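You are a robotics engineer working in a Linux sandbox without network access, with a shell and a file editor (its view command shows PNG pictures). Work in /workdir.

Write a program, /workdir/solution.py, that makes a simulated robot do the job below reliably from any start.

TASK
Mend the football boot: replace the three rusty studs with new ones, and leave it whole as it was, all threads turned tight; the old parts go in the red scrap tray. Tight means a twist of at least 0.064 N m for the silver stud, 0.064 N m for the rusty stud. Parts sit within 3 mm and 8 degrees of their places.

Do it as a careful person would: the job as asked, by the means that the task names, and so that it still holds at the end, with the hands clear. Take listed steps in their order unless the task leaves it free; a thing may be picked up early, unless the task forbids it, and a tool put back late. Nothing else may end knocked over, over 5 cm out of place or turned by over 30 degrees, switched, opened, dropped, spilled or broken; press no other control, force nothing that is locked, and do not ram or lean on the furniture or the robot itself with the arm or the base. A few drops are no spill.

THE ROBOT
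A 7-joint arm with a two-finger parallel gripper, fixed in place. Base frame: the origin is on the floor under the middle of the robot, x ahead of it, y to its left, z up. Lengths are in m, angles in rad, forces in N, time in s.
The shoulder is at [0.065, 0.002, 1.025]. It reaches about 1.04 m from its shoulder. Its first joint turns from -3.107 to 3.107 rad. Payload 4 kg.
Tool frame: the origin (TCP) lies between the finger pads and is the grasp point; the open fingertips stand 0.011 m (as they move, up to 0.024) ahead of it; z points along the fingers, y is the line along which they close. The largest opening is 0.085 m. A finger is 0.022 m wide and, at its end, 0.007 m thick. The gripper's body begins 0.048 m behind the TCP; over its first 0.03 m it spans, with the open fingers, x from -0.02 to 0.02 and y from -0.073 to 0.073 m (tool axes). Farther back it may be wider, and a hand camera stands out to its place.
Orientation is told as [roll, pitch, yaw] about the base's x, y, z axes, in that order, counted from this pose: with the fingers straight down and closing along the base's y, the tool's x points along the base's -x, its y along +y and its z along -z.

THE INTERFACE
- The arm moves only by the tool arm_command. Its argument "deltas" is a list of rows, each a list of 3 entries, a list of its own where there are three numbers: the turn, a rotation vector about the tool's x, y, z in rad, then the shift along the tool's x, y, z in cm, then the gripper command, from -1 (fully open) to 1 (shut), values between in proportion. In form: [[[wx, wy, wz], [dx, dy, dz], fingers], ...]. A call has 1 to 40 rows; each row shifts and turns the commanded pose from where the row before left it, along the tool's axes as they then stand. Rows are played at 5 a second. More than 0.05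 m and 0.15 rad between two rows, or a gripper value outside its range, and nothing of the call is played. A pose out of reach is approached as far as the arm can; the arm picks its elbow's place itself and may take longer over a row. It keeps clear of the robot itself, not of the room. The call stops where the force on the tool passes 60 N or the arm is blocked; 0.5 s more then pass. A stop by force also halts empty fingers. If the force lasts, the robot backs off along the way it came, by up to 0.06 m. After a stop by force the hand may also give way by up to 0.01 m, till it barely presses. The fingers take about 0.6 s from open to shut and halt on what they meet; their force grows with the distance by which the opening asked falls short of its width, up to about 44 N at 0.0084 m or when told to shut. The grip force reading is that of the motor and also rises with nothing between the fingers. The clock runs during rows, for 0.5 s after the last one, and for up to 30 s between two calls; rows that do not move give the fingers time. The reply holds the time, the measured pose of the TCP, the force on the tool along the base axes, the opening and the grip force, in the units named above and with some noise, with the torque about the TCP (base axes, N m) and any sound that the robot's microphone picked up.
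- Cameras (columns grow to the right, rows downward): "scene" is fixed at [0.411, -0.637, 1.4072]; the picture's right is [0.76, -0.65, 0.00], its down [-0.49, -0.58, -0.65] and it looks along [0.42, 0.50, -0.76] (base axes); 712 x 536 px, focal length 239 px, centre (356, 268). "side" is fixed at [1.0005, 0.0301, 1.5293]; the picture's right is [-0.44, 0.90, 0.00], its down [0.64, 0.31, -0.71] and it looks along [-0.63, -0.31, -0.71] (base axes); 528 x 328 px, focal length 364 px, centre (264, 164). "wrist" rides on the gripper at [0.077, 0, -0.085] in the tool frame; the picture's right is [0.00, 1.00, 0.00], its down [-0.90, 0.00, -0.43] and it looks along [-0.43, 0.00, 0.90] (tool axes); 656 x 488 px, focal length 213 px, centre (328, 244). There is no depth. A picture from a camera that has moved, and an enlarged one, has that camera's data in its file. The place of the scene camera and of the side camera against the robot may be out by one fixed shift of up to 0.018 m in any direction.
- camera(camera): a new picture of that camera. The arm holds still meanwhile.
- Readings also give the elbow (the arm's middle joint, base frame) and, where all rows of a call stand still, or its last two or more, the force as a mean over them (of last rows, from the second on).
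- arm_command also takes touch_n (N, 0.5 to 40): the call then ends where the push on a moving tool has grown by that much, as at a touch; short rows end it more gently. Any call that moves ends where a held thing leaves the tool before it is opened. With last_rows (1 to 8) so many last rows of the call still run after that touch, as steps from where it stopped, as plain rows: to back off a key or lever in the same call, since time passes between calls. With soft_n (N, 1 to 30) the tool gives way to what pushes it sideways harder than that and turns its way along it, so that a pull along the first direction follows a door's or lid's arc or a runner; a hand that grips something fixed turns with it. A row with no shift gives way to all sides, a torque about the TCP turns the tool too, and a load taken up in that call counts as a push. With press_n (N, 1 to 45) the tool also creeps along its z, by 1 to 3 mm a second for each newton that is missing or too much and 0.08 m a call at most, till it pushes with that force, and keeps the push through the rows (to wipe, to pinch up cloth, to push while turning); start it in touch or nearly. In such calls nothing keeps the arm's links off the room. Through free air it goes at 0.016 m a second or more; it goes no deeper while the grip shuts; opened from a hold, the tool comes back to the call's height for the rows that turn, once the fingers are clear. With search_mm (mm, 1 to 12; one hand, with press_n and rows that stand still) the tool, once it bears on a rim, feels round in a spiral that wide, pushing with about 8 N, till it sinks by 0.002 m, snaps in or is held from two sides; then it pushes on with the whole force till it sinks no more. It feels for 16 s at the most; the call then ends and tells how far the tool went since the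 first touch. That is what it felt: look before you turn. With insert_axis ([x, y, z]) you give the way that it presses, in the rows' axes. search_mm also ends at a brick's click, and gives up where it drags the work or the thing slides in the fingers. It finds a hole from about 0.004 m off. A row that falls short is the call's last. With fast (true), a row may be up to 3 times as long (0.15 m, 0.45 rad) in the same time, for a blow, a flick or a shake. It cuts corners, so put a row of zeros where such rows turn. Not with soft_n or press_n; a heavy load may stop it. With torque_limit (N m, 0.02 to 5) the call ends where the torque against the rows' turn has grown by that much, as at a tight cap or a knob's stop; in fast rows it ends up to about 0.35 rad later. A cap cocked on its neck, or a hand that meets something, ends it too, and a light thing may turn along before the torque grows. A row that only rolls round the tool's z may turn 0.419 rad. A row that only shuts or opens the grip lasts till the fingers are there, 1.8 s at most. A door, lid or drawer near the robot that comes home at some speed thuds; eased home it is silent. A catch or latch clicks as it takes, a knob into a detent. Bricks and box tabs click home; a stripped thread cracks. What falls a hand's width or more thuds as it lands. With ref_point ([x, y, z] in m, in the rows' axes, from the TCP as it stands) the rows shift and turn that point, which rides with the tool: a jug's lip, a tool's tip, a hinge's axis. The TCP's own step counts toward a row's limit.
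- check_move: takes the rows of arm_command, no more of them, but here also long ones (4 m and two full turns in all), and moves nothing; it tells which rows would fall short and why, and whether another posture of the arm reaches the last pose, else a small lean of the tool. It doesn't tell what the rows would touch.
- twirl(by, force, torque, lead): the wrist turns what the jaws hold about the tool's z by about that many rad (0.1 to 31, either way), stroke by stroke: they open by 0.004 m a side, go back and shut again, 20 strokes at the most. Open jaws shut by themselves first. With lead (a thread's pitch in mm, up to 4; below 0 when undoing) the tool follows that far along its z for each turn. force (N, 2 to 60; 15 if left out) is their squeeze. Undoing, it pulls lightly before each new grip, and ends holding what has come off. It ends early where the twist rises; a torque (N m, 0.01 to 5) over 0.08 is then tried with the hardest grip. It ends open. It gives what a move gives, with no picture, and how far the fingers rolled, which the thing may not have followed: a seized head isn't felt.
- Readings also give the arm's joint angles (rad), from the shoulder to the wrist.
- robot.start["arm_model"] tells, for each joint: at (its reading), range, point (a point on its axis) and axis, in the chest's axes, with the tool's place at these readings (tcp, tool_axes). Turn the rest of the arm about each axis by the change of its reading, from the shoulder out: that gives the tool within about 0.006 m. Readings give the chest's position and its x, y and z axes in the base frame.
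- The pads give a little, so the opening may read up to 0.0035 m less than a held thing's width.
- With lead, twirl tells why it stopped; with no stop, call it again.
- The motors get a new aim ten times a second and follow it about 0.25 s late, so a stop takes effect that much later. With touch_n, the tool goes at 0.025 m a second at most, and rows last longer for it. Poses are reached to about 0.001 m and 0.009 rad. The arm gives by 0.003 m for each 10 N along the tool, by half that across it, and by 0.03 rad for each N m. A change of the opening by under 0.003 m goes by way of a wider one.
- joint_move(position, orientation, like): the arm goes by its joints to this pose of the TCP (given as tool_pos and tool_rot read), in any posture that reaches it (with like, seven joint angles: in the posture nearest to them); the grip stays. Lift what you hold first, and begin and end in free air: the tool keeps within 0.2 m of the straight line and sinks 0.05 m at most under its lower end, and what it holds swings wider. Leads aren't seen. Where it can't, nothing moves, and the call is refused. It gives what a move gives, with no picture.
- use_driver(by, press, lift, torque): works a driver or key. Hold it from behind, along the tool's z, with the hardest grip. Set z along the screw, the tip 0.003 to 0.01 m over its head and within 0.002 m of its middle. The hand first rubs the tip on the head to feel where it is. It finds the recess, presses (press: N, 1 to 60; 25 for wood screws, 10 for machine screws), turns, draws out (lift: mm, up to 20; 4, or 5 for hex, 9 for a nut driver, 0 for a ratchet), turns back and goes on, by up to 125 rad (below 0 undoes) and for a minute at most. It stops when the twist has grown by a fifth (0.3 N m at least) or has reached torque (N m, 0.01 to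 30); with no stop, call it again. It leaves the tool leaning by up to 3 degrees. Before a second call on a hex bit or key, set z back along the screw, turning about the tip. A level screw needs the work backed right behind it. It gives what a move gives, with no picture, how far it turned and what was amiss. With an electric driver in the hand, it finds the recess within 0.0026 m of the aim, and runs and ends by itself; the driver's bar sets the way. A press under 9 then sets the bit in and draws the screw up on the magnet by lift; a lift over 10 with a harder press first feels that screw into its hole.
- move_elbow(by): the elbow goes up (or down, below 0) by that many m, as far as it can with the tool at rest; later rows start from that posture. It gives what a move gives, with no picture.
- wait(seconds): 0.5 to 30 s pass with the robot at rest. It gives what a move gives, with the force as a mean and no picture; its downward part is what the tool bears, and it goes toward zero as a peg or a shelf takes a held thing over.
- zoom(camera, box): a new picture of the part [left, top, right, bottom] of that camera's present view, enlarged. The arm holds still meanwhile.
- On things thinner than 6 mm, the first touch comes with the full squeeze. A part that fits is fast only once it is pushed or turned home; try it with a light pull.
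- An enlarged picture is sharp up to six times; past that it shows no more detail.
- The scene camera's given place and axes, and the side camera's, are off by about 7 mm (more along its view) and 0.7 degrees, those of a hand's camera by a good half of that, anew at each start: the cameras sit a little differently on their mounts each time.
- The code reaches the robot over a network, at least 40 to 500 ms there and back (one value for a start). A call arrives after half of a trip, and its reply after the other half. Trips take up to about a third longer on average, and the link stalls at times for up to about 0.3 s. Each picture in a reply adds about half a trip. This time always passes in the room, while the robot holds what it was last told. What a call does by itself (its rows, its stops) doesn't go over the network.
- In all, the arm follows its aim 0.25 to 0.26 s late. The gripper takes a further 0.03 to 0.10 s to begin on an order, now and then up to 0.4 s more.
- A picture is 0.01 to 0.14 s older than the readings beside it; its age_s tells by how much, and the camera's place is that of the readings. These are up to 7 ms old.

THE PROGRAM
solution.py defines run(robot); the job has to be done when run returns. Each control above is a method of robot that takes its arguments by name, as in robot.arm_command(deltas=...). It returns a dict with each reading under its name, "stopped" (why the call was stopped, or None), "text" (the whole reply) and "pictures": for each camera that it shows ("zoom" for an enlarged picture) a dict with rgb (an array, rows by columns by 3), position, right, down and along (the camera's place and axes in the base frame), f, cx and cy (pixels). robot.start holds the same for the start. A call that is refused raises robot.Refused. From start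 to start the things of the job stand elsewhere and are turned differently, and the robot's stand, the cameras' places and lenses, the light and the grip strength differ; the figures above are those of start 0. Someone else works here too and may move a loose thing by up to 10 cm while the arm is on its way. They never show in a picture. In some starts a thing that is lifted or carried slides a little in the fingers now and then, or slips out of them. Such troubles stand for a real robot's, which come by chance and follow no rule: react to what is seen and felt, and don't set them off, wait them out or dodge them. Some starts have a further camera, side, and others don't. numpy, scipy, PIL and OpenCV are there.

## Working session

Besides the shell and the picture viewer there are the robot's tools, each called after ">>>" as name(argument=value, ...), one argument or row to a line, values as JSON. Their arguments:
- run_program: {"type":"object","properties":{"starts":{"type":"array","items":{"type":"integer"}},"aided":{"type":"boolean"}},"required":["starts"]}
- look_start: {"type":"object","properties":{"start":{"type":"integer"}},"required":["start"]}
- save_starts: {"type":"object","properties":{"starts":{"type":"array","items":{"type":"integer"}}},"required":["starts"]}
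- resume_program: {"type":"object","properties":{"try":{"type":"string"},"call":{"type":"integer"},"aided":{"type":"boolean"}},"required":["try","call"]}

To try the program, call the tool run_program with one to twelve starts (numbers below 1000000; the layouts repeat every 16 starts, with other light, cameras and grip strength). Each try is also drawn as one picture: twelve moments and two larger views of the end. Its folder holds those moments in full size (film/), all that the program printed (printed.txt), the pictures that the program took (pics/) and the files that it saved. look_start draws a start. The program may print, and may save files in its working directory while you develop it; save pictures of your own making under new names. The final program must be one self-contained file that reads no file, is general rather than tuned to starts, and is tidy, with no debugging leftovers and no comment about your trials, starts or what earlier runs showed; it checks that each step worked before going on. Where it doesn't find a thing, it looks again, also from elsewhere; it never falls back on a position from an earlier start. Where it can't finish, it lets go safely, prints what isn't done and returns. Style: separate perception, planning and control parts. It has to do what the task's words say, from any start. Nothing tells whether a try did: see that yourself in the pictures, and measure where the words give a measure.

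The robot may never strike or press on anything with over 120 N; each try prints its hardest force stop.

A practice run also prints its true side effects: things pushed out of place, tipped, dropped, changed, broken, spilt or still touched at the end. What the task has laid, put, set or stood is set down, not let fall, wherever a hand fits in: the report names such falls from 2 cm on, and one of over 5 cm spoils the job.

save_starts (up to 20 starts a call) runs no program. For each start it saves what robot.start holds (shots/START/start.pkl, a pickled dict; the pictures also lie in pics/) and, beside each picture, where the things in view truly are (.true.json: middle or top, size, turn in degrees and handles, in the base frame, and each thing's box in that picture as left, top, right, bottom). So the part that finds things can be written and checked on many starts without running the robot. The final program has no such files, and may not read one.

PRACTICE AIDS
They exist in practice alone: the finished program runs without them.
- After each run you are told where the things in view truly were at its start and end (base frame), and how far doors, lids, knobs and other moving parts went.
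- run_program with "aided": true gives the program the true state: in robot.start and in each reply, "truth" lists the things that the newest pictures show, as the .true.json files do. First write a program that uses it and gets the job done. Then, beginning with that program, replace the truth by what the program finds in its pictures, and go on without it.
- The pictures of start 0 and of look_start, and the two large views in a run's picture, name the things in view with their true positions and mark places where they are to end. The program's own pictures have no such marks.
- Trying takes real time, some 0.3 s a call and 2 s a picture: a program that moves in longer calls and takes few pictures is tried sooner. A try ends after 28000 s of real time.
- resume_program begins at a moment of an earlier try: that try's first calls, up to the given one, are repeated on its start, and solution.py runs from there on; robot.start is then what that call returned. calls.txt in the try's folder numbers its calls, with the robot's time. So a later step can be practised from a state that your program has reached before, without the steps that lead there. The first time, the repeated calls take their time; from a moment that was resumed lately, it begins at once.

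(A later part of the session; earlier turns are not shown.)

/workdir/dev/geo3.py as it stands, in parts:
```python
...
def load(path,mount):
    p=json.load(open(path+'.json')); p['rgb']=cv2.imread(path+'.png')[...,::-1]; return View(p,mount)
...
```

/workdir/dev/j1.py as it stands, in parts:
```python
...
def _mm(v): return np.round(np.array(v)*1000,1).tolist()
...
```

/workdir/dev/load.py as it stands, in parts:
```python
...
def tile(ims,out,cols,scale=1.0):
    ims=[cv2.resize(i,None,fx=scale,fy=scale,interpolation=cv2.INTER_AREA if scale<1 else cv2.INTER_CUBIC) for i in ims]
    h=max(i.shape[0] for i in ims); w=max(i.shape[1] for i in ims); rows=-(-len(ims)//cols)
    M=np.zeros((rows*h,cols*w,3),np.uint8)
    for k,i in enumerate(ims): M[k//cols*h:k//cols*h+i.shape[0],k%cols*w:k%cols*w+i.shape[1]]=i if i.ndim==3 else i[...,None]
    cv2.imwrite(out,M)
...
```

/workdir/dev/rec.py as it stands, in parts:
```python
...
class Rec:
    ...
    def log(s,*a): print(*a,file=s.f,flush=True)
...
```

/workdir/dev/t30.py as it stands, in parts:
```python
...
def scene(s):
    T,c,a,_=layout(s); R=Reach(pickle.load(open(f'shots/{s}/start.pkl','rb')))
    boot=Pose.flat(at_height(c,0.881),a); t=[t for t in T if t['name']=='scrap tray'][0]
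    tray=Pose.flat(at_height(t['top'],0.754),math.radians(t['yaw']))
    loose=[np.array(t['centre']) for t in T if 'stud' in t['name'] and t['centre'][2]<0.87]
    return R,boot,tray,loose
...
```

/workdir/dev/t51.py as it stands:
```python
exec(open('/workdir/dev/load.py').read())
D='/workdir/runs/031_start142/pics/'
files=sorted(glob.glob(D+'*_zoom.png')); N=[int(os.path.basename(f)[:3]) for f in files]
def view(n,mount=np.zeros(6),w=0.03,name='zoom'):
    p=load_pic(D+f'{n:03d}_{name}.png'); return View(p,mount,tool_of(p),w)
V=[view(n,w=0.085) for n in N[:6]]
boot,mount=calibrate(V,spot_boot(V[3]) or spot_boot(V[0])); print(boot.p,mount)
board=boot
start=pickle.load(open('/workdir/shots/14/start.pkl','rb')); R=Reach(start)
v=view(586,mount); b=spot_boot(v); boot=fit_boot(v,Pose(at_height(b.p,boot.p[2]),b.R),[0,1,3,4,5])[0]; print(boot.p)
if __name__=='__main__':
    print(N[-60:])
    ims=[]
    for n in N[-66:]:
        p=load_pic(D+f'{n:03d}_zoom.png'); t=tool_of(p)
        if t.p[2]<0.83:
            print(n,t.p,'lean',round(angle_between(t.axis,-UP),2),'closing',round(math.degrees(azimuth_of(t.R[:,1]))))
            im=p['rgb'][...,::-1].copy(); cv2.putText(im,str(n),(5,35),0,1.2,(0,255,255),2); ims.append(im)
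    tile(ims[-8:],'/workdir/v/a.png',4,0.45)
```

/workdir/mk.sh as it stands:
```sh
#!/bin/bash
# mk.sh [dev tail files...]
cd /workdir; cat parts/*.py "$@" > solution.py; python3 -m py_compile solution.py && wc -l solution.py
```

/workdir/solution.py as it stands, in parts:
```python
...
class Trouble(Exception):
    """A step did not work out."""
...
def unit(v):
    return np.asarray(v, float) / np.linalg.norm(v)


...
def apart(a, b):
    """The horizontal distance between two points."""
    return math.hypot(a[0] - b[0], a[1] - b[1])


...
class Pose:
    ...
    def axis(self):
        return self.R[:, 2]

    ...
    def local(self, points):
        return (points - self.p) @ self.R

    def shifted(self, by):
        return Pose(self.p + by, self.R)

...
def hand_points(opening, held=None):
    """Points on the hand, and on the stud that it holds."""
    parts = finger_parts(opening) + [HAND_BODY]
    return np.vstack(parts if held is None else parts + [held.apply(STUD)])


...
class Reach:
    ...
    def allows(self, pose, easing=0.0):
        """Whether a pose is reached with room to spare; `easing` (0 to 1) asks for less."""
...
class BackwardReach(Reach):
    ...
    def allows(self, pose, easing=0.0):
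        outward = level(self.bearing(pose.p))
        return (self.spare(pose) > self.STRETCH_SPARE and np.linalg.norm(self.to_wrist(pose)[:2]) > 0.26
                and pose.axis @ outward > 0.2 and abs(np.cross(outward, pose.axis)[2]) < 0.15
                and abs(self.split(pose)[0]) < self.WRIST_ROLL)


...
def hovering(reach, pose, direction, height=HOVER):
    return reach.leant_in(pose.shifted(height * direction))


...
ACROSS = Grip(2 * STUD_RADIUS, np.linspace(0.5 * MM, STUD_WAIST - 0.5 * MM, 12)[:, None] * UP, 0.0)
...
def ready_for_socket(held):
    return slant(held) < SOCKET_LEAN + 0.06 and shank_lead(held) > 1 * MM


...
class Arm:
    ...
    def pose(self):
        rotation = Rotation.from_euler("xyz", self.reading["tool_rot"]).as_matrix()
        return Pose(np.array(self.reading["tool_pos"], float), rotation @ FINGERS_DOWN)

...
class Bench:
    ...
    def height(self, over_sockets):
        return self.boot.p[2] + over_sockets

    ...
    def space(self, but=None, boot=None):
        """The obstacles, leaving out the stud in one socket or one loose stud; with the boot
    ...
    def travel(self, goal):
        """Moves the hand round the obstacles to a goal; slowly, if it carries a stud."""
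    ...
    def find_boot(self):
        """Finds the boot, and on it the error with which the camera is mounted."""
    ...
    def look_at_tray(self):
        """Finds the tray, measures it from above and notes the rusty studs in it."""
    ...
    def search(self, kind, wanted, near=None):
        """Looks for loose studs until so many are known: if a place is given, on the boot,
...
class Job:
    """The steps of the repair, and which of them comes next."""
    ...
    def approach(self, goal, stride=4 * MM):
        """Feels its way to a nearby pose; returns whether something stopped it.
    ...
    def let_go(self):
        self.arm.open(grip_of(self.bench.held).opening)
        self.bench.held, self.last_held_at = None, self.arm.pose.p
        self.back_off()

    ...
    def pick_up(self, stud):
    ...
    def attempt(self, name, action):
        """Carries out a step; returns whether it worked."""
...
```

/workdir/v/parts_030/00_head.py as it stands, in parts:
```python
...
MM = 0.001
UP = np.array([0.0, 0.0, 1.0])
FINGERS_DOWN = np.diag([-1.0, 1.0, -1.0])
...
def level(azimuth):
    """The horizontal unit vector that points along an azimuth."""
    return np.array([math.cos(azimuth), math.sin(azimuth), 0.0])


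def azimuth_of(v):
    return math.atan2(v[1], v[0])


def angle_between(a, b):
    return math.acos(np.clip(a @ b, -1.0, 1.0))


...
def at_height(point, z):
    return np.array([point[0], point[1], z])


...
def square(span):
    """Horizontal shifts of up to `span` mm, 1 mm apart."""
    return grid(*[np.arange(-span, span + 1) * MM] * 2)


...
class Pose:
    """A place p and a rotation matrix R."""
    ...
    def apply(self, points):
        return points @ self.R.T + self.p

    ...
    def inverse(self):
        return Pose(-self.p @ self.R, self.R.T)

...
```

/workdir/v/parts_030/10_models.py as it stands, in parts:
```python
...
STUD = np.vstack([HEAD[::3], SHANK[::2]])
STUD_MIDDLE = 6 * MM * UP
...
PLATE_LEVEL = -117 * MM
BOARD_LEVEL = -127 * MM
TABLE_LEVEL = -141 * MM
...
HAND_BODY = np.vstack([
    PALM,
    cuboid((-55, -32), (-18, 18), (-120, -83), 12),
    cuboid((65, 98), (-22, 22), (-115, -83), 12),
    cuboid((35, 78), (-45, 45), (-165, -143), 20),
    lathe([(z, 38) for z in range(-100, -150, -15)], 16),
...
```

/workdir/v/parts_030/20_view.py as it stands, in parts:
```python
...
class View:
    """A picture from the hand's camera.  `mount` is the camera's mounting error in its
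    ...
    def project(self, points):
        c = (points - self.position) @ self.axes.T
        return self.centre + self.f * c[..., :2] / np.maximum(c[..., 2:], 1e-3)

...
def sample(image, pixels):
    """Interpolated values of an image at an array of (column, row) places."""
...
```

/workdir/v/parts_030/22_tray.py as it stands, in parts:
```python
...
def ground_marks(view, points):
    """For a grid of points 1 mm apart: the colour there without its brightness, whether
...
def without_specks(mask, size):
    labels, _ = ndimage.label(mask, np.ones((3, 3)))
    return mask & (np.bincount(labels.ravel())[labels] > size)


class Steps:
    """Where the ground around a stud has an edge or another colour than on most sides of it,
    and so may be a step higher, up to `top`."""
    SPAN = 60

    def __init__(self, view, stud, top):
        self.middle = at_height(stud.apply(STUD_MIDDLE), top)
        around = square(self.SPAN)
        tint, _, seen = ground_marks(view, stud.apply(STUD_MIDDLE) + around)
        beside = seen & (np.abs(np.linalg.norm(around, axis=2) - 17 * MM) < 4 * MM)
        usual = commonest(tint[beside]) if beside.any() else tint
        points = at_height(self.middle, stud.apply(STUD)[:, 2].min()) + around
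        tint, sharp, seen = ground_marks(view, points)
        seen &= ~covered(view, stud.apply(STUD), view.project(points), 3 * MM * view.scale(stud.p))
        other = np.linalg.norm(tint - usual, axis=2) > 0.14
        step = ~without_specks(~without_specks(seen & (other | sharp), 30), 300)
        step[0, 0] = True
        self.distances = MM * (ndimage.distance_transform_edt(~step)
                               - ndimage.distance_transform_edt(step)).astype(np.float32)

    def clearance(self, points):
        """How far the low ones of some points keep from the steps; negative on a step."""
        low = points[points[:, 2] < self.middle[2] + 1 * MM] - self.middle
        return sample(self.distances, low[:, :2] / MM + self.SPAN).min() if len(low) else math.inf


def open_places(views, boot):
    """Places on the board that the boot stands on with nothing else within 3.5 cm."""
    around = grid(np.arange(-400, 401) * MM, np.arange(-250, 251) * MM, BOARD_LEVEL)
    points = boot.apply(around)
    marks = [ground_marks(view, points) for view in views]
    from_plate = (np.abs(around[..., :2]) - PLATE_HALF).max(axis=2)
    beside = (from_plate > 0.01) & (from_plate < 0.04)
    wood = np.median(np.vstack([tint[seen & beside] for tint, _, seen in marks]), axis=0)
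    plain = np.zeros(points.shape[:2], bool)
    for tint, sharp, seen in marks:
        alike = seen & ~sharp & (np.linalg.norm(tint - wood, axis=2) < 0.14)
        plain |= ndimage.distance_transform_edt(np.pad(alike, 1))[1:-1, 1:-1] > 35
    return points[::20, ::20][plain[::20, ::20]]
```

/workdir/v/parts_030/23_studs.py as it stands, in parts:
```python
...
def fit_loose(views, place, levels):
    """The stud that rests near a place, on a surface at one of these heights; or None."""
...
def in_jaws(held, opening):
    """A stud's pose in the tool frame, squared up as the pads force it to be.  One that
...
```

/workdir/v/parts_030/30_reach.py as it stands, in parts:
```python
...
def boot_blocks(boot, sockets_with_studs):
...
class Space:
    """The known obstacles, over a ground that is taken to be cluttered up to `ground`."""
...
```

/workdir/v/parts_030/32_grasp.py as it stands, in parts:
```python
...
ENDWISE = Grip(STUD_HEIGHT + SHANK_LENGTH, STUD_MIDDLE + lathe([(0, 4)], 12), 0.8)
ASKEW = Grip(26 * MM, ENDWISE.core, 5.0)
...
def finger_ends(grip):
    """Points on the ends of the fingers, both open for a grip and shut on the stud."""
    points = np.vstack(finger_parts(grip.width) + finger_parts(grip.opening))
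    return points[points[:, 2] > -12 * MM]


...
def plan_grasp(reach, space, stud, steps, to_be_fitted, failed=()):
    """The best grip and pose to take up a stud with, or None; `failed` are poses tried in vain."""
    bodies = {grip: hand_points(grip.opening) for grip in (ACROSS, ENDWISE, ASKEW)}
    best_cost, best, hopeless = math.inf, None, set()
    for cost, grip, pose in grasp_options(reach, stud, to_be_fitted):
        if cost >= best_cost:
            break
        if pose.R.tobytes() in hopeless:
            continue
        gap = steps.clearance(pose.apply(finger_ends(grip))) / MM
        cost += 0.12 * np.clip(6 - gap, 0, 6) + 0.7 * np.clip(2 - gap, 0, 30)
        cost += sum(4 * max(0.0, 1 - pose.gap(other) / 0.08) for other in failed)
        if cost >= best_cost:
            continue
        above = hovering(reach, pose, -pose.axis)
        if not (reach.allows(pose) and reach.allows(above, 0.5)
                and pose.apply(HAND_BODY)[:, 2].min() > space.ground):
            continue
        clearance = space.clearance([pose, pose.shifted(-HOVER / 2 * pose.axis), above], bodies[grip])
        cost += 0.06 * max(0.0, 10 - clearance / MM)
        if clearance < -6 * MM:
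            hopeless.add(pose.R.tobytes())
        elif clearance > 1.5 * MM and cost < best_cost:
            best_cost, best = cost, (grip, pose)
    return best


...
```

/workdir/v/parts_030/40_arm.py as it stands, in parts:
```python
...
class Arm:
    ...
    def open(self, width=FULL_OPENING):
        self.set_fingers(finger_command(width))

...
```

View /workdir/v/a.png

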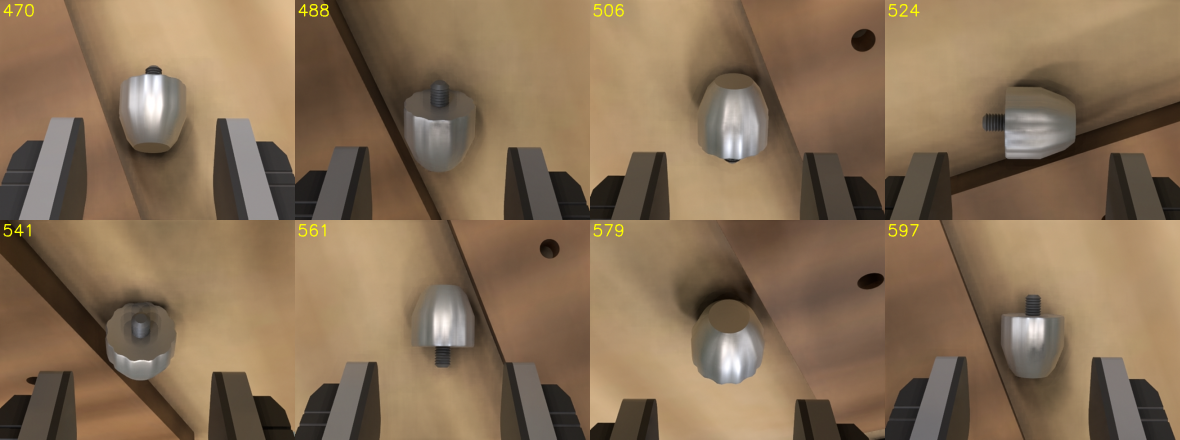

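```bash
cd /workdir && cat > dev/t52.py <<'EOF'
__name__='x'
exec(open('/workdir/dev/t51.py').read())
H=[boot.p[2]+z for z in (TABLE_LEVEL,BOARD_LEVEL,PLATE_LEVEL)]
ims=[]
for ns in ((463,465,467),(590,592,594)):
    I=[view(n,mount) for n in ns]
    st=fit_loose(I,np.array([0.399,-0.582,0.763]),H); S=Steps(I[0],st,H[2]); print(st.apply(STUD_MIDDLE),st.axis)
    pts=at_height(S.middle,H[1])+square(60); tint,sharp,seen=ground_marks(I[0],pts)
    print('tints',tint[20,100],tint[100,20],tint[90,40],tint[75,50])
    ims+=[sample(I[0].rgb,I[0].project(pts))[...,::-1].astype(np.uint8),(255*(S.distances<0)).astype(np.uint8),(255*sharp).astype(np.uint8),np.clip(np.linalg.norm(tint-tint[20,100],axis=2)*1000,0,255).astype(np.uint8)]
    sp=Space(boot_blocks(boot,[0,1,3,4,5]),0.784); failed=[]
    for k in range(5):
        g,p=plan_grasp(R,sp,st,S,True,failed); failed.append(p)
        print('E' if g is ENDWISE else 'A' if g is ASKEW else ' ',round(angle_between(p.axis,-UP),2),round(math.degrees(azimuth_of(p.R[:,1]))),(p.inverse()@st).apply(STUD_MIDDLE)/MM,'step',round(S.clearance(p.apply(finger_ends(g)))/MM,1),'low',round((p.apply(finger_ends(g))[:,2].min()-H[1])/MM,1))
tile(ims,'/workdir/v/a.png',4,2)
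EOF
python3 dev/t52.py
```

```text
[ 0.5621 -0.3922  0.8814] [ 0.0002  0.0017  0.0028 -0.0023 -0.0028  0.0027]
[ 0.5546 -0.378   0.8814]
[ 0.3996 -0.5818  0.7639] [-0.9111 -0.4121  0.    ]
tints [0.1601 0.259 ] [0.2578 0.2835] [0.2381 0.2622] [0.2414 0.2778]
  0.9 -66 [-3.8392  0.     20.8066] step -1.4 low 2.2
  0.0 -66 [-1.35    0.     18.8641] step -1.4 low 4.9
  0.0 114 [ 1.35    0.     18.8641] step -1.4 low 4.9
E 0.0 -156 [-6.      0.     18.4636] step -0.6 low 4.9
  0.55 -66 [ 4.8491 -0.     21.0697] step -1.2 low 4.3
[ 0.3994 -0.5821  0.7643] [-0.9126 -0.4087  0.    ]
tints [0.1609 0.2617] [0.2551 0.2863] [0.2391 0.2622] [0.2419 0.2759]
  0.9 -66 [-3.8392  0.     20.8066] step -1.4 low 2.7
  0.16 -66 [ 1.65   -0.     21.8641] step -1.0 low 5.8
  0.16 114 [-1.65    0.     21.8641] step -1.0 low 5.8
E 0.1 -156 [-6.     -0.     18.4636] step -0.1 low 3.7
  0.41 114 [-1.7566 -0.     22.3898] step -1.3 low 4.1
```

View /workdir/v/a.png

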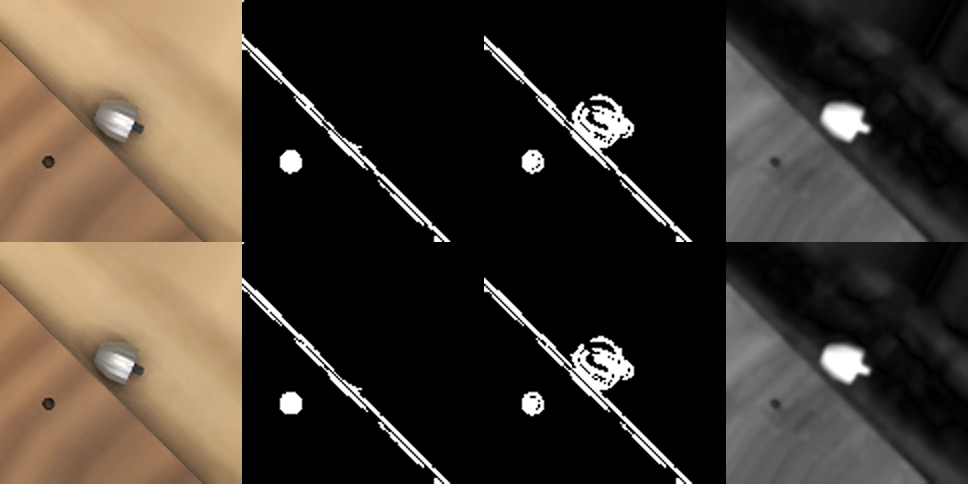

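```bash
cd /workdir && python3 - <<'EOF'
p='/workdir/parts/22_tray.py'; s=open(p).read()
old=s[s.index("class Steps:"):s.index("    SPAN = 60")]
new='''def cut_off(free, seeds):
    """The parts of a free area that are not joined to the part with most of the seeds."""
    labels, _ = ndimage.label(ndimage.binary_opening(free, iterations=2))
    votes = np.bincount(labels[seeds], minlength=2)[1:]
    return free & ~ndimage.binary_dilation(labels == 1 + votes.argmax(), iterations=2) & votes.any()


class Steps:
    """Where the ground around a stud is beyond an edge, or has another colour than on most
    sides of it, and so may be a step higher, up to `top`."""
'''
s=s.replace(old,new)
old='''        step = ~without_specks(~without_specks(seen & (other | sharp), 30), 300)
'''
new='''        marked = without_specks(seen & (other | sharp), 30)
        step = ~without_specks(~(marked | cut_off(seen & ~marked, beside)), 300)
'''
assert old in s
open(p,'w').write(s.replace(old,new))
p='/workdir/parts/32_grasp.py'; s=open(p).read()
old='''        cost += 0.12 * np.clip(6 - gap, 0, 6) + 0.7 * np.clip(2 - gap, 0, 30)
'''
new='''        cost += 0.12 * np.clip(6 - gap, 0, 6) + 0.7 * np.clip(2 - gap, 0, 30) * (1 + len(failed))
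'''
assert old in s
open(p,'w').write(s.replace(old,new))
EOF
python3 dev/t52.py; ls v | head -80; cat dev/t32.py | head -30
```

```text
[ 0.5621 -0.3922  0.8814] [ 0.0002  0.0017  0.0028 -0.0023 -0.0028  0.0027]
[ 0.5546 -0.378   0.8814]
[ 0.3996 -0.5818  0.7639] [-0.9111 -0.4121  0.    ]
tints [0.1601 0.259 ] [0.2578 0.2835] [0.2381 0.2622] [0.2414 0.2778]
E 0.03 -156 [-6.      0.     18.4636] step -1.5 low 4.4
A 0.4 -135 [-6.      0.     18.2837] step 6.1 low 3.3
A 0.4 45 [ 6.     -0.     18.2837] step 6.1 low 3.3
A 0.1 -135 [-6.      0.     18.2837] step 5.4 low 3.3
A 0.0 60 [ 6.     -0.     19.7837] step 1.4 low 6.4
[ 0.3994 -0.5821  0.7643] [-0.9126 -0.4087  0.    ]
tints [0.1609 0.2617] [0.2551 0.2863] [0.2391 0.2622] [0.2419 0.2759]
E 0.2 -156 [-6.     -0.     19.9636] step -1.2 low 6.0
A 0.1 -135 [-6.     -0.     18.2837] step 5.4 low 3.7
A 0.4 45 [ 6.      0.     18.2837] step 6.1 low 3.8
A 0.4 -135 [-6.     -0.     18.2837] step 6.1 low 3.8
A 0.15 -135 [-3.     -0.     18.2837] step 3.2 low 3.3
a.png
a126.png
b.png
c.png
flat.pkl
g5.png
g6.png
hull.npy
insp_015_start32.pkl
insp_015_start33.pkl
insp_015_start35.pkl
insp_015_start37.pkl
insp_015_start38.pkl
insp_015_start39.pkl
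insp_015_start41.pkl
insp_015_start44.pkl
insp_015_start45.pkl
insp_015_start46.pkl
insp_016_start33.pkl
insp_016_start34.pkl
insp_016_start36.pkl
insp_016_start37.pkl
insp_016_start40.pkl
insp_016_start42.pkl
insp_016_start43.pkl
insp_016_start44.pkl
insp_016_start45.pkl
insp_016_start47.pkl
insp_016_start48.pkl
insp_016_start57.pkl
insp_017_start49.pkl
insp_017_start50.pkl
insp_017_start51.pkl
insp_017_start52.pkl
insp_017_start53.pkl
insp_017_start54.pkl
insp_017_start55.pkl
insp_017_start60.pkl
insp_017_start61.pkl
insp_018_start62.pkl
insp_018_start63.pkl
insp_018_start64.pkl
insp_018_start65.pkl
insp_018_start66.pkl
insp_018_start69.pkl
insp_018_start70.pkl
insp_018_start72.pkl
insp_018_start76.pkl
insp_018_start77.pkl
p126
parts_020
parts_025
parts_030
refit.pkl
side.png
side2.png
solution_020.py
solution_025.py
solution_030.py
t0.png
t1.png
t2.png
t29.out
t3.png
t32.out
t34.out
t4.png
t5.png
t6.txt
__name__='x'
exec(open('/workdir/dev/t20.py').read())
out=[]
for f in sorted(glob.glob('/workdir/v/insp_*.pkl')):
    for k,e in enumerate(pickle.load(open(f,'rb'))):
        V=[View(p,m,Pose(*t),w) for p,m,t,w in e['views']]
        G=[s for z in e['levels'] for s in resting_studs(at_height(e['place'],z))]
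        s,sc=best_fit(V,G,square(13),(0.1,0.1,0.1,0.4,0.4))
        out.append((f,k,s.p,s.R,sc))
    pickle.dump(out,open('/workdir/v/refit.pkl','wb'))
print('done')
```

View /workdir/v/a.png

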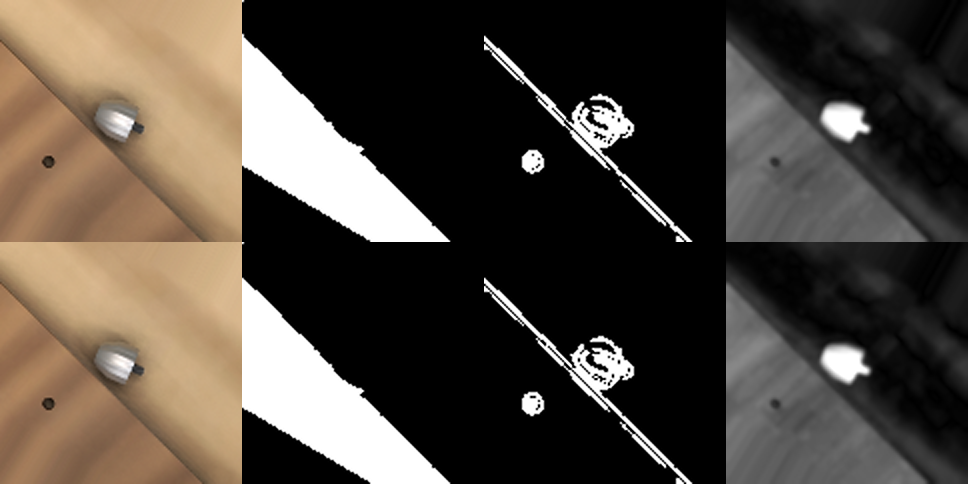

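```bash
cd /workdir && cat > dev/t53.py <<'EOF'
exec(open('/workdir/dev/load.py').read())
New=Steps
src=open('/workdir/v/parts_030/22_tray.py').read(); exec(src[src.index('class Steps'):src.index('def open_places')]); Old=Steps
fits=pickle.load(open('/workdir/v/refit.pkl','rb')); cache={}; out=[]; n=0
for f,k,p,Rm,sc in fits:
    if sc<0.55: continue
    if f not in cache: cache={f:pickle.load(open(f,'rb'))}
    e=cache[f][k]; pic,m,t,w=e['views'][0]; v=View(pic,m,Pose(*t),w); st=Pose(p,Rm)
    if p[2]>0.8: continue
    n+=1; a,b=Old(v,st,0.764),New(v,st,0.764); near=np.linalg.norm(square(60),axis=2)<0.028
    d=((a.distances<0)!=(b.distances<0))[near].sum()
    if d>25:
        pts=at_height(a.middle,st.apply(STUD)[:,2].min())+square(60); im=np.ascontiguousarray(sample(v.rgb,v.project(pts))[...,::-1]).astype(np.uint8)
        mk=np.zeros_like(im); mk[b.distances<0]=(0,0,255); mk[a.distances<0]=255; cv2.circle(mk,(60,60),22,(0,255,0))
        out.append((d,np.hstack([im,mk])))
print(n,len(out),[d for d,_ in out])
out.sort(key=lambda x:-x[0]); tile([i for _,i in out[:30]],'/workdir/v/a.png',5,1.0)
EOF
python3 dev/t53.py
```

```text
190 19 [np.int64(202), np.int64(52), np.int64(206), np.int64(157), np.int64(171), np.int64(243), np.int64(196), np.int64(538), np.int64(412), np.int64(32), np.int64(192), np.int64(66), np.int64(466), np.int64(27), np.int64(161), np.int64(110), np.int64(46), np.int64(386), np.int64(225)]
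```

View /workdir/v/a.png

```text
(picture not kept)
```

```bash
cd /workdir && cmp solution.py v/solution_030.py && echo "solution.py = 030"; python3 - <<'EOF'
p='/workdir/parts/22_tray.py'; s=open(p).read()
old=s[s.index("def cut_off("):s.index("class Steps:")]
new='''def other_patches(plain, tint, seeds):
    """The patches of a plain area whose colour, taken as a whole, is not quite that of the
    patch with most of the seeds."""
    labels, count = ndimage.label(ndimage.binary_opening(plain, iterations=2))
    patches = sorted((labels == k + 1 for k in range(count)), key=lambda patch: -patch[seeds].sum())
    colours = [np.median(tint[patch], axis=0) for patch in patches]
    other = np.zeros_like(plain)
    for patch, colour in zip(patches, colours):
        if np.linalg.norm(colour - colours[0]) > 0.06:
            other |= ndimage.binary_dilation(patch, iterations=2)
    return other & plain


'''
s=s.replace(old,new)
s=s.replace("cut_off(seen & ~marked, beside)","other_patches(seen & ~marked, tint, beside)")
s=s.replace('''    """Where the ground around a stud is beyond an edge, or has another colour than on most
    sides of it, and so may be a step higher, up to `top`."""''','''    """Where the ground around a stud has an edge or another colour than on most sides of it,
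    and so may be a step higher, up to `top`."""''')
open(p,'w').write(s)
EOF
python3 dev/t52.py | grep -v tints | tail -12; python3 dev/t53.py
```

```text
solution.py = 030
[ 0.3996 -0.5818  0.7639] [-0.9111 -0.4121  0.    ]
E 0.0 -156 [-6.      0.     18.4636] step -0.6 low 4.9
A 0.4 -135 [-6.      0.     18.2837] step 6.5 low 3.3
A 0.4 45 [ 6.     -0.     18.2837] step 6.5 low 3.3
A 0.1 -135 [-6.      0.     18.2837] step 6.3 low 3.3
A 0.0 60 [ 6.     -0.     19.7837] step 1.4 low 6.4
[ 0.3994 -0.5821  0.7643] [-0.9126 -0.4087  0.    ]
E 0.1 -156 [-6.     -0.     18.4636] step -0.1 low 3.7
A 0.28 -135 [-6.     -0.     18.2837] step 6.6 low 4.2
A 0.4 45 [ 6.      0.     18.2837] step 6.5 low 3.8
A 0.15 -135 [-3.     -0.     18.2837] step 3.5 low 3.3
A 0.4 -135 [-6.     -0.     18.2837] step 6.5 low 3.8
190 10 [np.int64(162), np.int64(31), np.int64(27), np.int64(26), np.int64(155), np.int64(538), np.int64(437), np.int64(74), np.int64(68), np.int64(121)]
```

View /workdir/v/a.png

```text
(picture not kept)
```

```bash
cd /workdir && cat > dev/m6.py <<'EOF'

# dev test: lays a stud against the rack, then has the job get it into a grip that is fit for a socket
def _run(r):
    job=Job(r); b=job.bench; arm=job.arm; R=job.reach
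    b.find_boot(); b.look_at_tray(); b.search('silver',3)
    def step(name,f):
        if not job.attempt((name,),f): job.attempt(('recover',),job.recover)
    def truth(t0):
        T=[t for t in r.now if 'stud' in t['name'] and apart(t['centre'],t0)<0.05 and t['centre'][2]<0.8]
        return [(_mm(b.boot.local(np.array(t['centre']))),t['tilt']) for t in T]
    def place(t):
        for lean in (1.0,0.9,0.8):
            for side in (1,-1):
                x=side*b.boot.R[:,0]; z=-math.cos(lean)*UP-math.sin(lean)*x; y=unit(np.cross(z,UP))
                p=Pose(t,np.column_stack([np.cross(y,z),y,z])); p=p.shifted(t-(p@b.held).apply(STUD_MIDDLE))
                p=p.shifted((b.height(BOARD_LEVEL)+0.012-p.apply(finger_ends(ACROSS))[:,2].min())*UP)
                if R.allows(p) and R.allows(hovering(R,p,-p.axis)) and b.space().clearance([p],hand_points(0.03))>0.004:
                    r.log('PLACE',lean,side); b.travel(hovering(R,p,-p.axis)); job.approach(p); return job.let_go()
        raise Trouble('no test pose')
    for x,y in ((250,20.5),(215,20.5)):
        for _ in range(3):
            if b.held is None and b.loose: step('take',lambda:job.pick_up(min(b.loose,key=lambda s:apart(s.middle,b.boot.apply(np.array([0.33,0.02,0])))-s.pose.axis[2])))
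        if b.held is None: break
        t=b.boot.apply(np.array([x*MM,y*MM,BOARD_LEVEL+0.014]))
        step('place',lambda:place(t)); keep=list(b.loose); n=len(keep); ok=False
        if b.held is not None: break
        for k in range(10):
            if len(b.loose)<=n: step('search',lambda:b.search('silver',n+1,job.last_held_at)); r.log('UNDER',truth(t),len(b.loose)-n)
            new=[s for s in b.loose if all(apart(s.middle,o.middle)>0.01 for o in keep)]
            if not new: break
            step('again',lambda:job.pick_up(min(new,key=lambda s:apart(s.middle,job.last_held_at))))
            if b.held is not None:
                ok=ready_for_socket(b.held); step('aside',job.set_aside)
                if ok: break
        r.log('RESULT',ok,k); print('ready after' if ok else 'FAILED after',k+1)
        done=[s.middle for s in b.loose if all(apart(s.middle,o.middle)>0.01 for o in keep)]
        job.blocked_places+=done; b.scrap+=done; b.loose=keep; job.failed_grasps=[]
EOF
./mk.sh dev/rec.py dev/j1.py dev/m6.py
```

```text
2342 solution.py
```

>>> run_program(
  starts=[142,136,132,130],
  aided=true,
)

```text
start 142: the program ran to its end; ended at 112 s after 60 calls; force stops 0; side effects: boot stud2 is still touched; picture: runs/032_start142/film.png
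truly, at the start (base frame, m): silver stud middle [0.3, -0.564, 0.766], turned -162.0 degrees; silver stud middle [0.425, -0.649, 0.766], turned 90.0 degrees; silver stud middle [0.344, -0.67, 0.766], turned -65.0 degrees; silver stud middle [0.51, -0.472, 0.887], turned -135.0 degrees; silver stud middle [0.614, -0.312, 0.887], turned -135.0 degrees; silver stud middle [0.643, -0.34, 0.887], turned -135.0 degrees; rusty stud middle [0.515, -0.397, 0.887], turned -135.0 degrees; rusty stud middle [0.558, -0.44, 0.887], turned -135.0 degrees; rusty stud middle [0.481, -0.443, 0.887], turned -135.0 degrees; scrap tray top [0.728, -0.198, 0.758], turned -135.0 degrees; football boot middle [0.562, -0.392, 0.817], turned -135.0 degrees
truly, at the end (base frame, m): silver stud middle [0.3, -0.564, 0.766], turned -162.0 degrees; silver stud middle [0.425, -0.649, 0.766], turned 90.0 degrees; silver stud middle [0.357, -0.658, 0.828], turned -64.0 degrees; silver stud middle [0.51, -0.472, 0.887], turned -135.0 degrees; silver stud middle [0.614, -0.312, 0.887], turned -135.0 degrees; silver stud middle [0.643, -0.34, 0.887], turned -135.0 degrees; rusty stud middle [0.515, -0.397, 0.887], turned -135.0 degrees; rusty stud middle [0.558, -0.44, 0.887], turned -135.0 degrees; rusty stud middle [0.481, -0.443, 0.887], turned -135.0 degrees; scrap tray top [0.728, -0.198, 0.758], turned -135.0 degrees; black heel top piece middle [0.318, -0.753, 0.759], turned -45.0 degrees; left-foot cork filler middle [0.394, -0.827, 0.757], turned -45.0 degrees; orange heel lift middle [0.258, -0.807, 0.758], turned -45.0 degrees; cream heel lift middle [0.314, -0.863, 0.758], turned -45.0 degrees; left-foot parts board middle [0.331, -0.906, 0.747], turned -135.0 degrees; red heel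 lift middle [0.374, -0.923, 0.758], turned -45.0 degrees
place: no test pose

start 136: the program ran to its end; ended at 108 s after 63 calls; force stops 0; side effects: boot stud2 is still touched; picture: runs/032_start136/film.png
truly, at the start (base frame, m): silver stud middle [0.356, -0.347, 0.766], turned 166.0 degrees; silver stud middle [0.462, -0.288, 0.766], turned 2.0 degrees; silver stud middle [0.349, -0.586, 0.766], turned 159.0 degrees; silver stud middle [0.439, -0.472, 0.887], turned -135.0 degrees; silver stud middle [0.544, -0.312, 0.887], turned -135.0 degrees; silver stud middle [0.572, -0.34, 0.887], turned -135.0 degrees; rusty stud middle [0.445, -0.397, 0.887], turned -135.0 degrees; rusty stud middle [0.488, -0.44, 0.887], turned -135.0 degrees; rusty stud middle [0.411, -0.443, 0.887], turned -135.0 degrees; scrap tray top [0.658, -0.198, 0.758], turned -135.0 degrees; football boot middle [0.491, -0.392, 0.817], turned -135.0 degrees; boot kit board middle [0.477, -0.378, 0.752], turned -135.0 degrees
truly, at the end (base frame, m): silver stud middle [0.356, -0.347, 0.766], turned 166.0 degrees; silver stud middle [0.462, -0.288, 0.766], turned 2.0 degrees; silver stud middle [0.351, -0.586, 0.832], turned 160.0 degrees; silver stud middle [0.439, -0.472, 0.887], turned -135.0 degrees; silver stud middle [0.544, -0.312, 0.887], turned -135.0 degrees; silver stud middle [0.572, -0.34, 0.887], turned -135.0 degrees; rusty stud middle [0.445, -0.397, 0.887], turned -135.0 degrees; rusty stud middle [0.488, -0.44, 0.887], turned -135.0 degrees; rusty stud middle [0.411, -0.443, 0.887], turned -135.0 degrees; scrap tray top [0.658, -0.198, 0.758], turned -135.0 degrees; black heel top piece middle [0.248, -0.753, 0.759], turned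 -45.0 degrees; football boot middle [0.491, -0.392, 0.817], turned -135.0 degrees; boot kit board middle [0.477, -0.378, 0.752], turned -135.0 degrees; left-foot cork filler middle [0.323, -0.827, 0.757], turned -45.0 degrees; orange heel lift middle [0.187, -0.807, 0.758], turned -45.0 degrees; cream heel lift middle [0.244, -0.863, 0.758], turned -45.0 degrees
place: no test pose

start 132: the program ran to its end; ended at 117 s after 62 calls; force stops 0; side effects: boot stud2 is still touched; picture: runs/032_start132/film.png
truly, at the start (base frame, m): silver stud middle [0.474, -0.338, 0.766], turned 71.0 degrees; silver stud middle [0.383, -0.403, 0.766], turned 138.0 degrees; silver stud middle [0.325, -0.649, 0.766], turned 92.0 degrees; silver stud middle [0.474, -0.507, 0.887], turned -135.0 degrees; silver stud middle [0.579, -0.347, 0.887], turned -135.0 degrees; silver stud middle [0.607, -0.375, 0.887], turned -135.0 degrees; rusty stud middle [0.48, -0.432, 0.887], turned -135.0 degrees; rusty stud middle [0.523, -0.475, 0.887], turned -135.0 degrees; rusty stud middle [0.446, -0.479, 0.887], turned -135.0 degrees; scrap tray top [0.693, -0.233, 0.758], turned -135.0 degrees
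truly, at the end (base frame, m): silver stud middle [0.474, -0.338, 0.766], turned 71.0 degrees; silver stud middle [0.383, -0.403, 0.766], turned 138.0 degrees; silver stud middle [0.323, -0.648, 0.83], turned 92.0 degrees; silver stud middle [0.474, -0.507, 0.887], turned -135.0 degrees; silver stud middle [0.579, -0.347, 0.887], turned -135.0 degrees; silver stud middle [0.607, -0.375, 0.887], turned -135.0 degrees; rusty stud middle [0.48, -0.432, 0.887], turned -135.0 degrees; rusty stud middle [0.523, -0.475, 0.887], turned -135.0 degrees; rusty stud middle [0.446, -0.479, 0.887], turned -135.0 degrees; scrap tray top [0.693, -0.233, 0.758], turned -135.0 degrees; black heel top piece middle [0.283, -0.788, 0.759], turned -45.0 degrees; left-foot cork filler middle [0.358, -0.863, 0.757], turned -45.0 degrees; orange heel lift middle [0.222, -0.842, 0.758], turned -45.0 degrees; cream heel lift middle [0.279, -0.899, 0.758], turned -45.0 degrees; left-foot parts board middle [0.296, -0.942, 0.747], turned -135.0 degrees; boot kit board middle [0.513, -0.414, 0.752], turned -135.0 degrees
place: no test pose

start 130: the program ran to its end; ended at 134 s after 74 calls; force stops 0; side effects: boot stud1 is still touched; picture: runs/032_start130/film.png
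truly, at the start (base frame, m): silver stud middle [0.744, 0.089, 0.766], turned -10.0 degrees; silver stud middle [0.64, -0.389, 0.752], turned -88.0 degrees; silver stud middle [0.498, -0.049, 0.766], turned 60.0 degrees; silver stud middle [0.644, -0.073, 0.887], turned -90.0 degrees; silver stud middle [0.605, 0.114, 0.887], turned -90.0 degrees; silver stud middle [0.645, 0.114, 0.887], turned -90.0 degrees; rusty stud middle [0.595, -0.016, 0.887], turned -90.0 degrees; rusty stud middle [0.656, -0.016, 0.887], turned -90.0 degrees; rusty stud middle [0.604, -0.073, 0.887], turned -90.0 degrees; scrap tray top [0.605, 0.275, 0.758], turned -90.0 degrees; football boot middle [0.625, 0.02, 0.817], turned -90.0 degrees; boot kit board middle [0.605, 0.02, 0.752], turned -90.0 degrees
truly, at the end (base frame, m): silver stud middle [0.744, 0.089, 0.766], turned -10.0 degrees; silver stud middle [0.639, -0.389, 0.817], turned -89.0 degrees; silver stud middle [0.498, -0.049, 0.766], turned 60.0 degrees; silver stud middle [0.644, -0.073, 0.887], turned -90.0 degrees; silver stud middle [0.605, 0.114, 0.887], turned -90.0 degrees; silver stud middle [0.645, 0.114, 0.887], turned -90.0 degrees; rusty stud middle [0.595, -0.016, 0.887], turned -90.0 degrees; rusty stud middle [0.656, -0.016, 0.887], turned -90.0 degrees; rusty stud middle [0.604, -0.073, 0.887], turned -90.0 degrees; scrap tray top [0.605, 0.275, 0.758], turned -90.0 degrees; black heel top piece middle [0.708, -0.407, 0.759], turned 0.0 degrees; orange heel lift middle [0.703, -0.488, 0.758], turned 0.0 degrees; left-foot cork filler middle [0.814, -0.406, 0.757], turned 0.0 degrees; cream heel lift middle [0.783, -0.488, 0.758], turned 0.0 degrees; left-foot parts board middle [0.825, -0.506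, 0.747], turned -90.0 degrees; red heel lift middle [0.868, -0.488, 0.758], turned 0.0 degrees
place: no test pose
```

```bash
cd /workdir && cat > dev/t54.py <<'EOF'
import sys; A=sys.argv[1:]; sys.argv=['x','none']
exec(open('/workdir/dev/t30.py').read())
held=in_jaws(Pose(0.0235*UP,FINGERS_DOWN),0.018)
for s in map(int,A):
    R,boot,tray,loose=scene(s); sp=Space(boot_blocks(boot,range(6)),0.784); t=boot.apply(np.array([0.25,0.0205,BOARD_LEVEL+0.014])); ok=[]
    for lean in (1.0,0.9,0.8):
        for a in (0,-.3,.3,-.5,.5,math.pi,math.pi-.3,math.pi+.3):
            for sg in (1,-1):
                z=-math.cos(lean)*UP-math.sin(lean)*level(boot.heading+a); y=sg*unit(np.cross(z,UP))
                p=Pose(t,np.column_stack([np.cross(y,z),y,z])); p=p.shifted(t-(p@held).apply(STUD_MIDDLE)); p=p.shifted((0.754+0.012-p.apply(finger_ends(ACROSS))[:,2].min())*UP)
                if R.allows(p) and R.allows(hovering(R,p,-p.axis),0.5) and sp.clearance([p],hand_points(0.03))>0.004 and p.apply(HAND_BODY)[:,2].min()>0.784: ok.append((lean,round(a,1),sg))
    print(s,ok)
EOF
python3 dev/t54.py 14 8 4 2
```

```text
14 [(1.0, -0.3, 1), (1.0, -0.5, 1), (0.9, -0.3, 1), (0.9, -0.5, 1), (0.8, -0.3, 1), (0.8, -0.5, 1)]
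8 [(1.0, -0.3, 1), (1.0, -0.5, 1), (0.9, -0.3, 1), (0.9, -0.5, 1), (0.8, -0.3, 1), (0.8, -0.5, 1)]
4 [(1.0, -0.5, 1), (0.9, -0.5, 1), (0.8, -0.5, 1)]
2 [(1.0, -0.3, 1), (1.0, -0.5, 1), (0.9, -0.3, 1), (0.9, -0.5, 1), (0.8, -0.3, 1), (0.8, -0.5, 1)]
```

```bash
cd /workdir && sed -i 's/for side in (1,-1):/for side in (-0.3,-0.4,-0.5):/; s/x=side\*b.boot.R\[:,0\];/x=level(b.boot.heading+side);/; s/R.allows(hovering(R,p,-p.axis)) and/R.allows(hovering(R,p,-p.axis),0.5) and/' dev/m6.py && ./mk.sh dev/rec.py dev/j1.py dev/m6.py
```

```text
2342 solution.py
```

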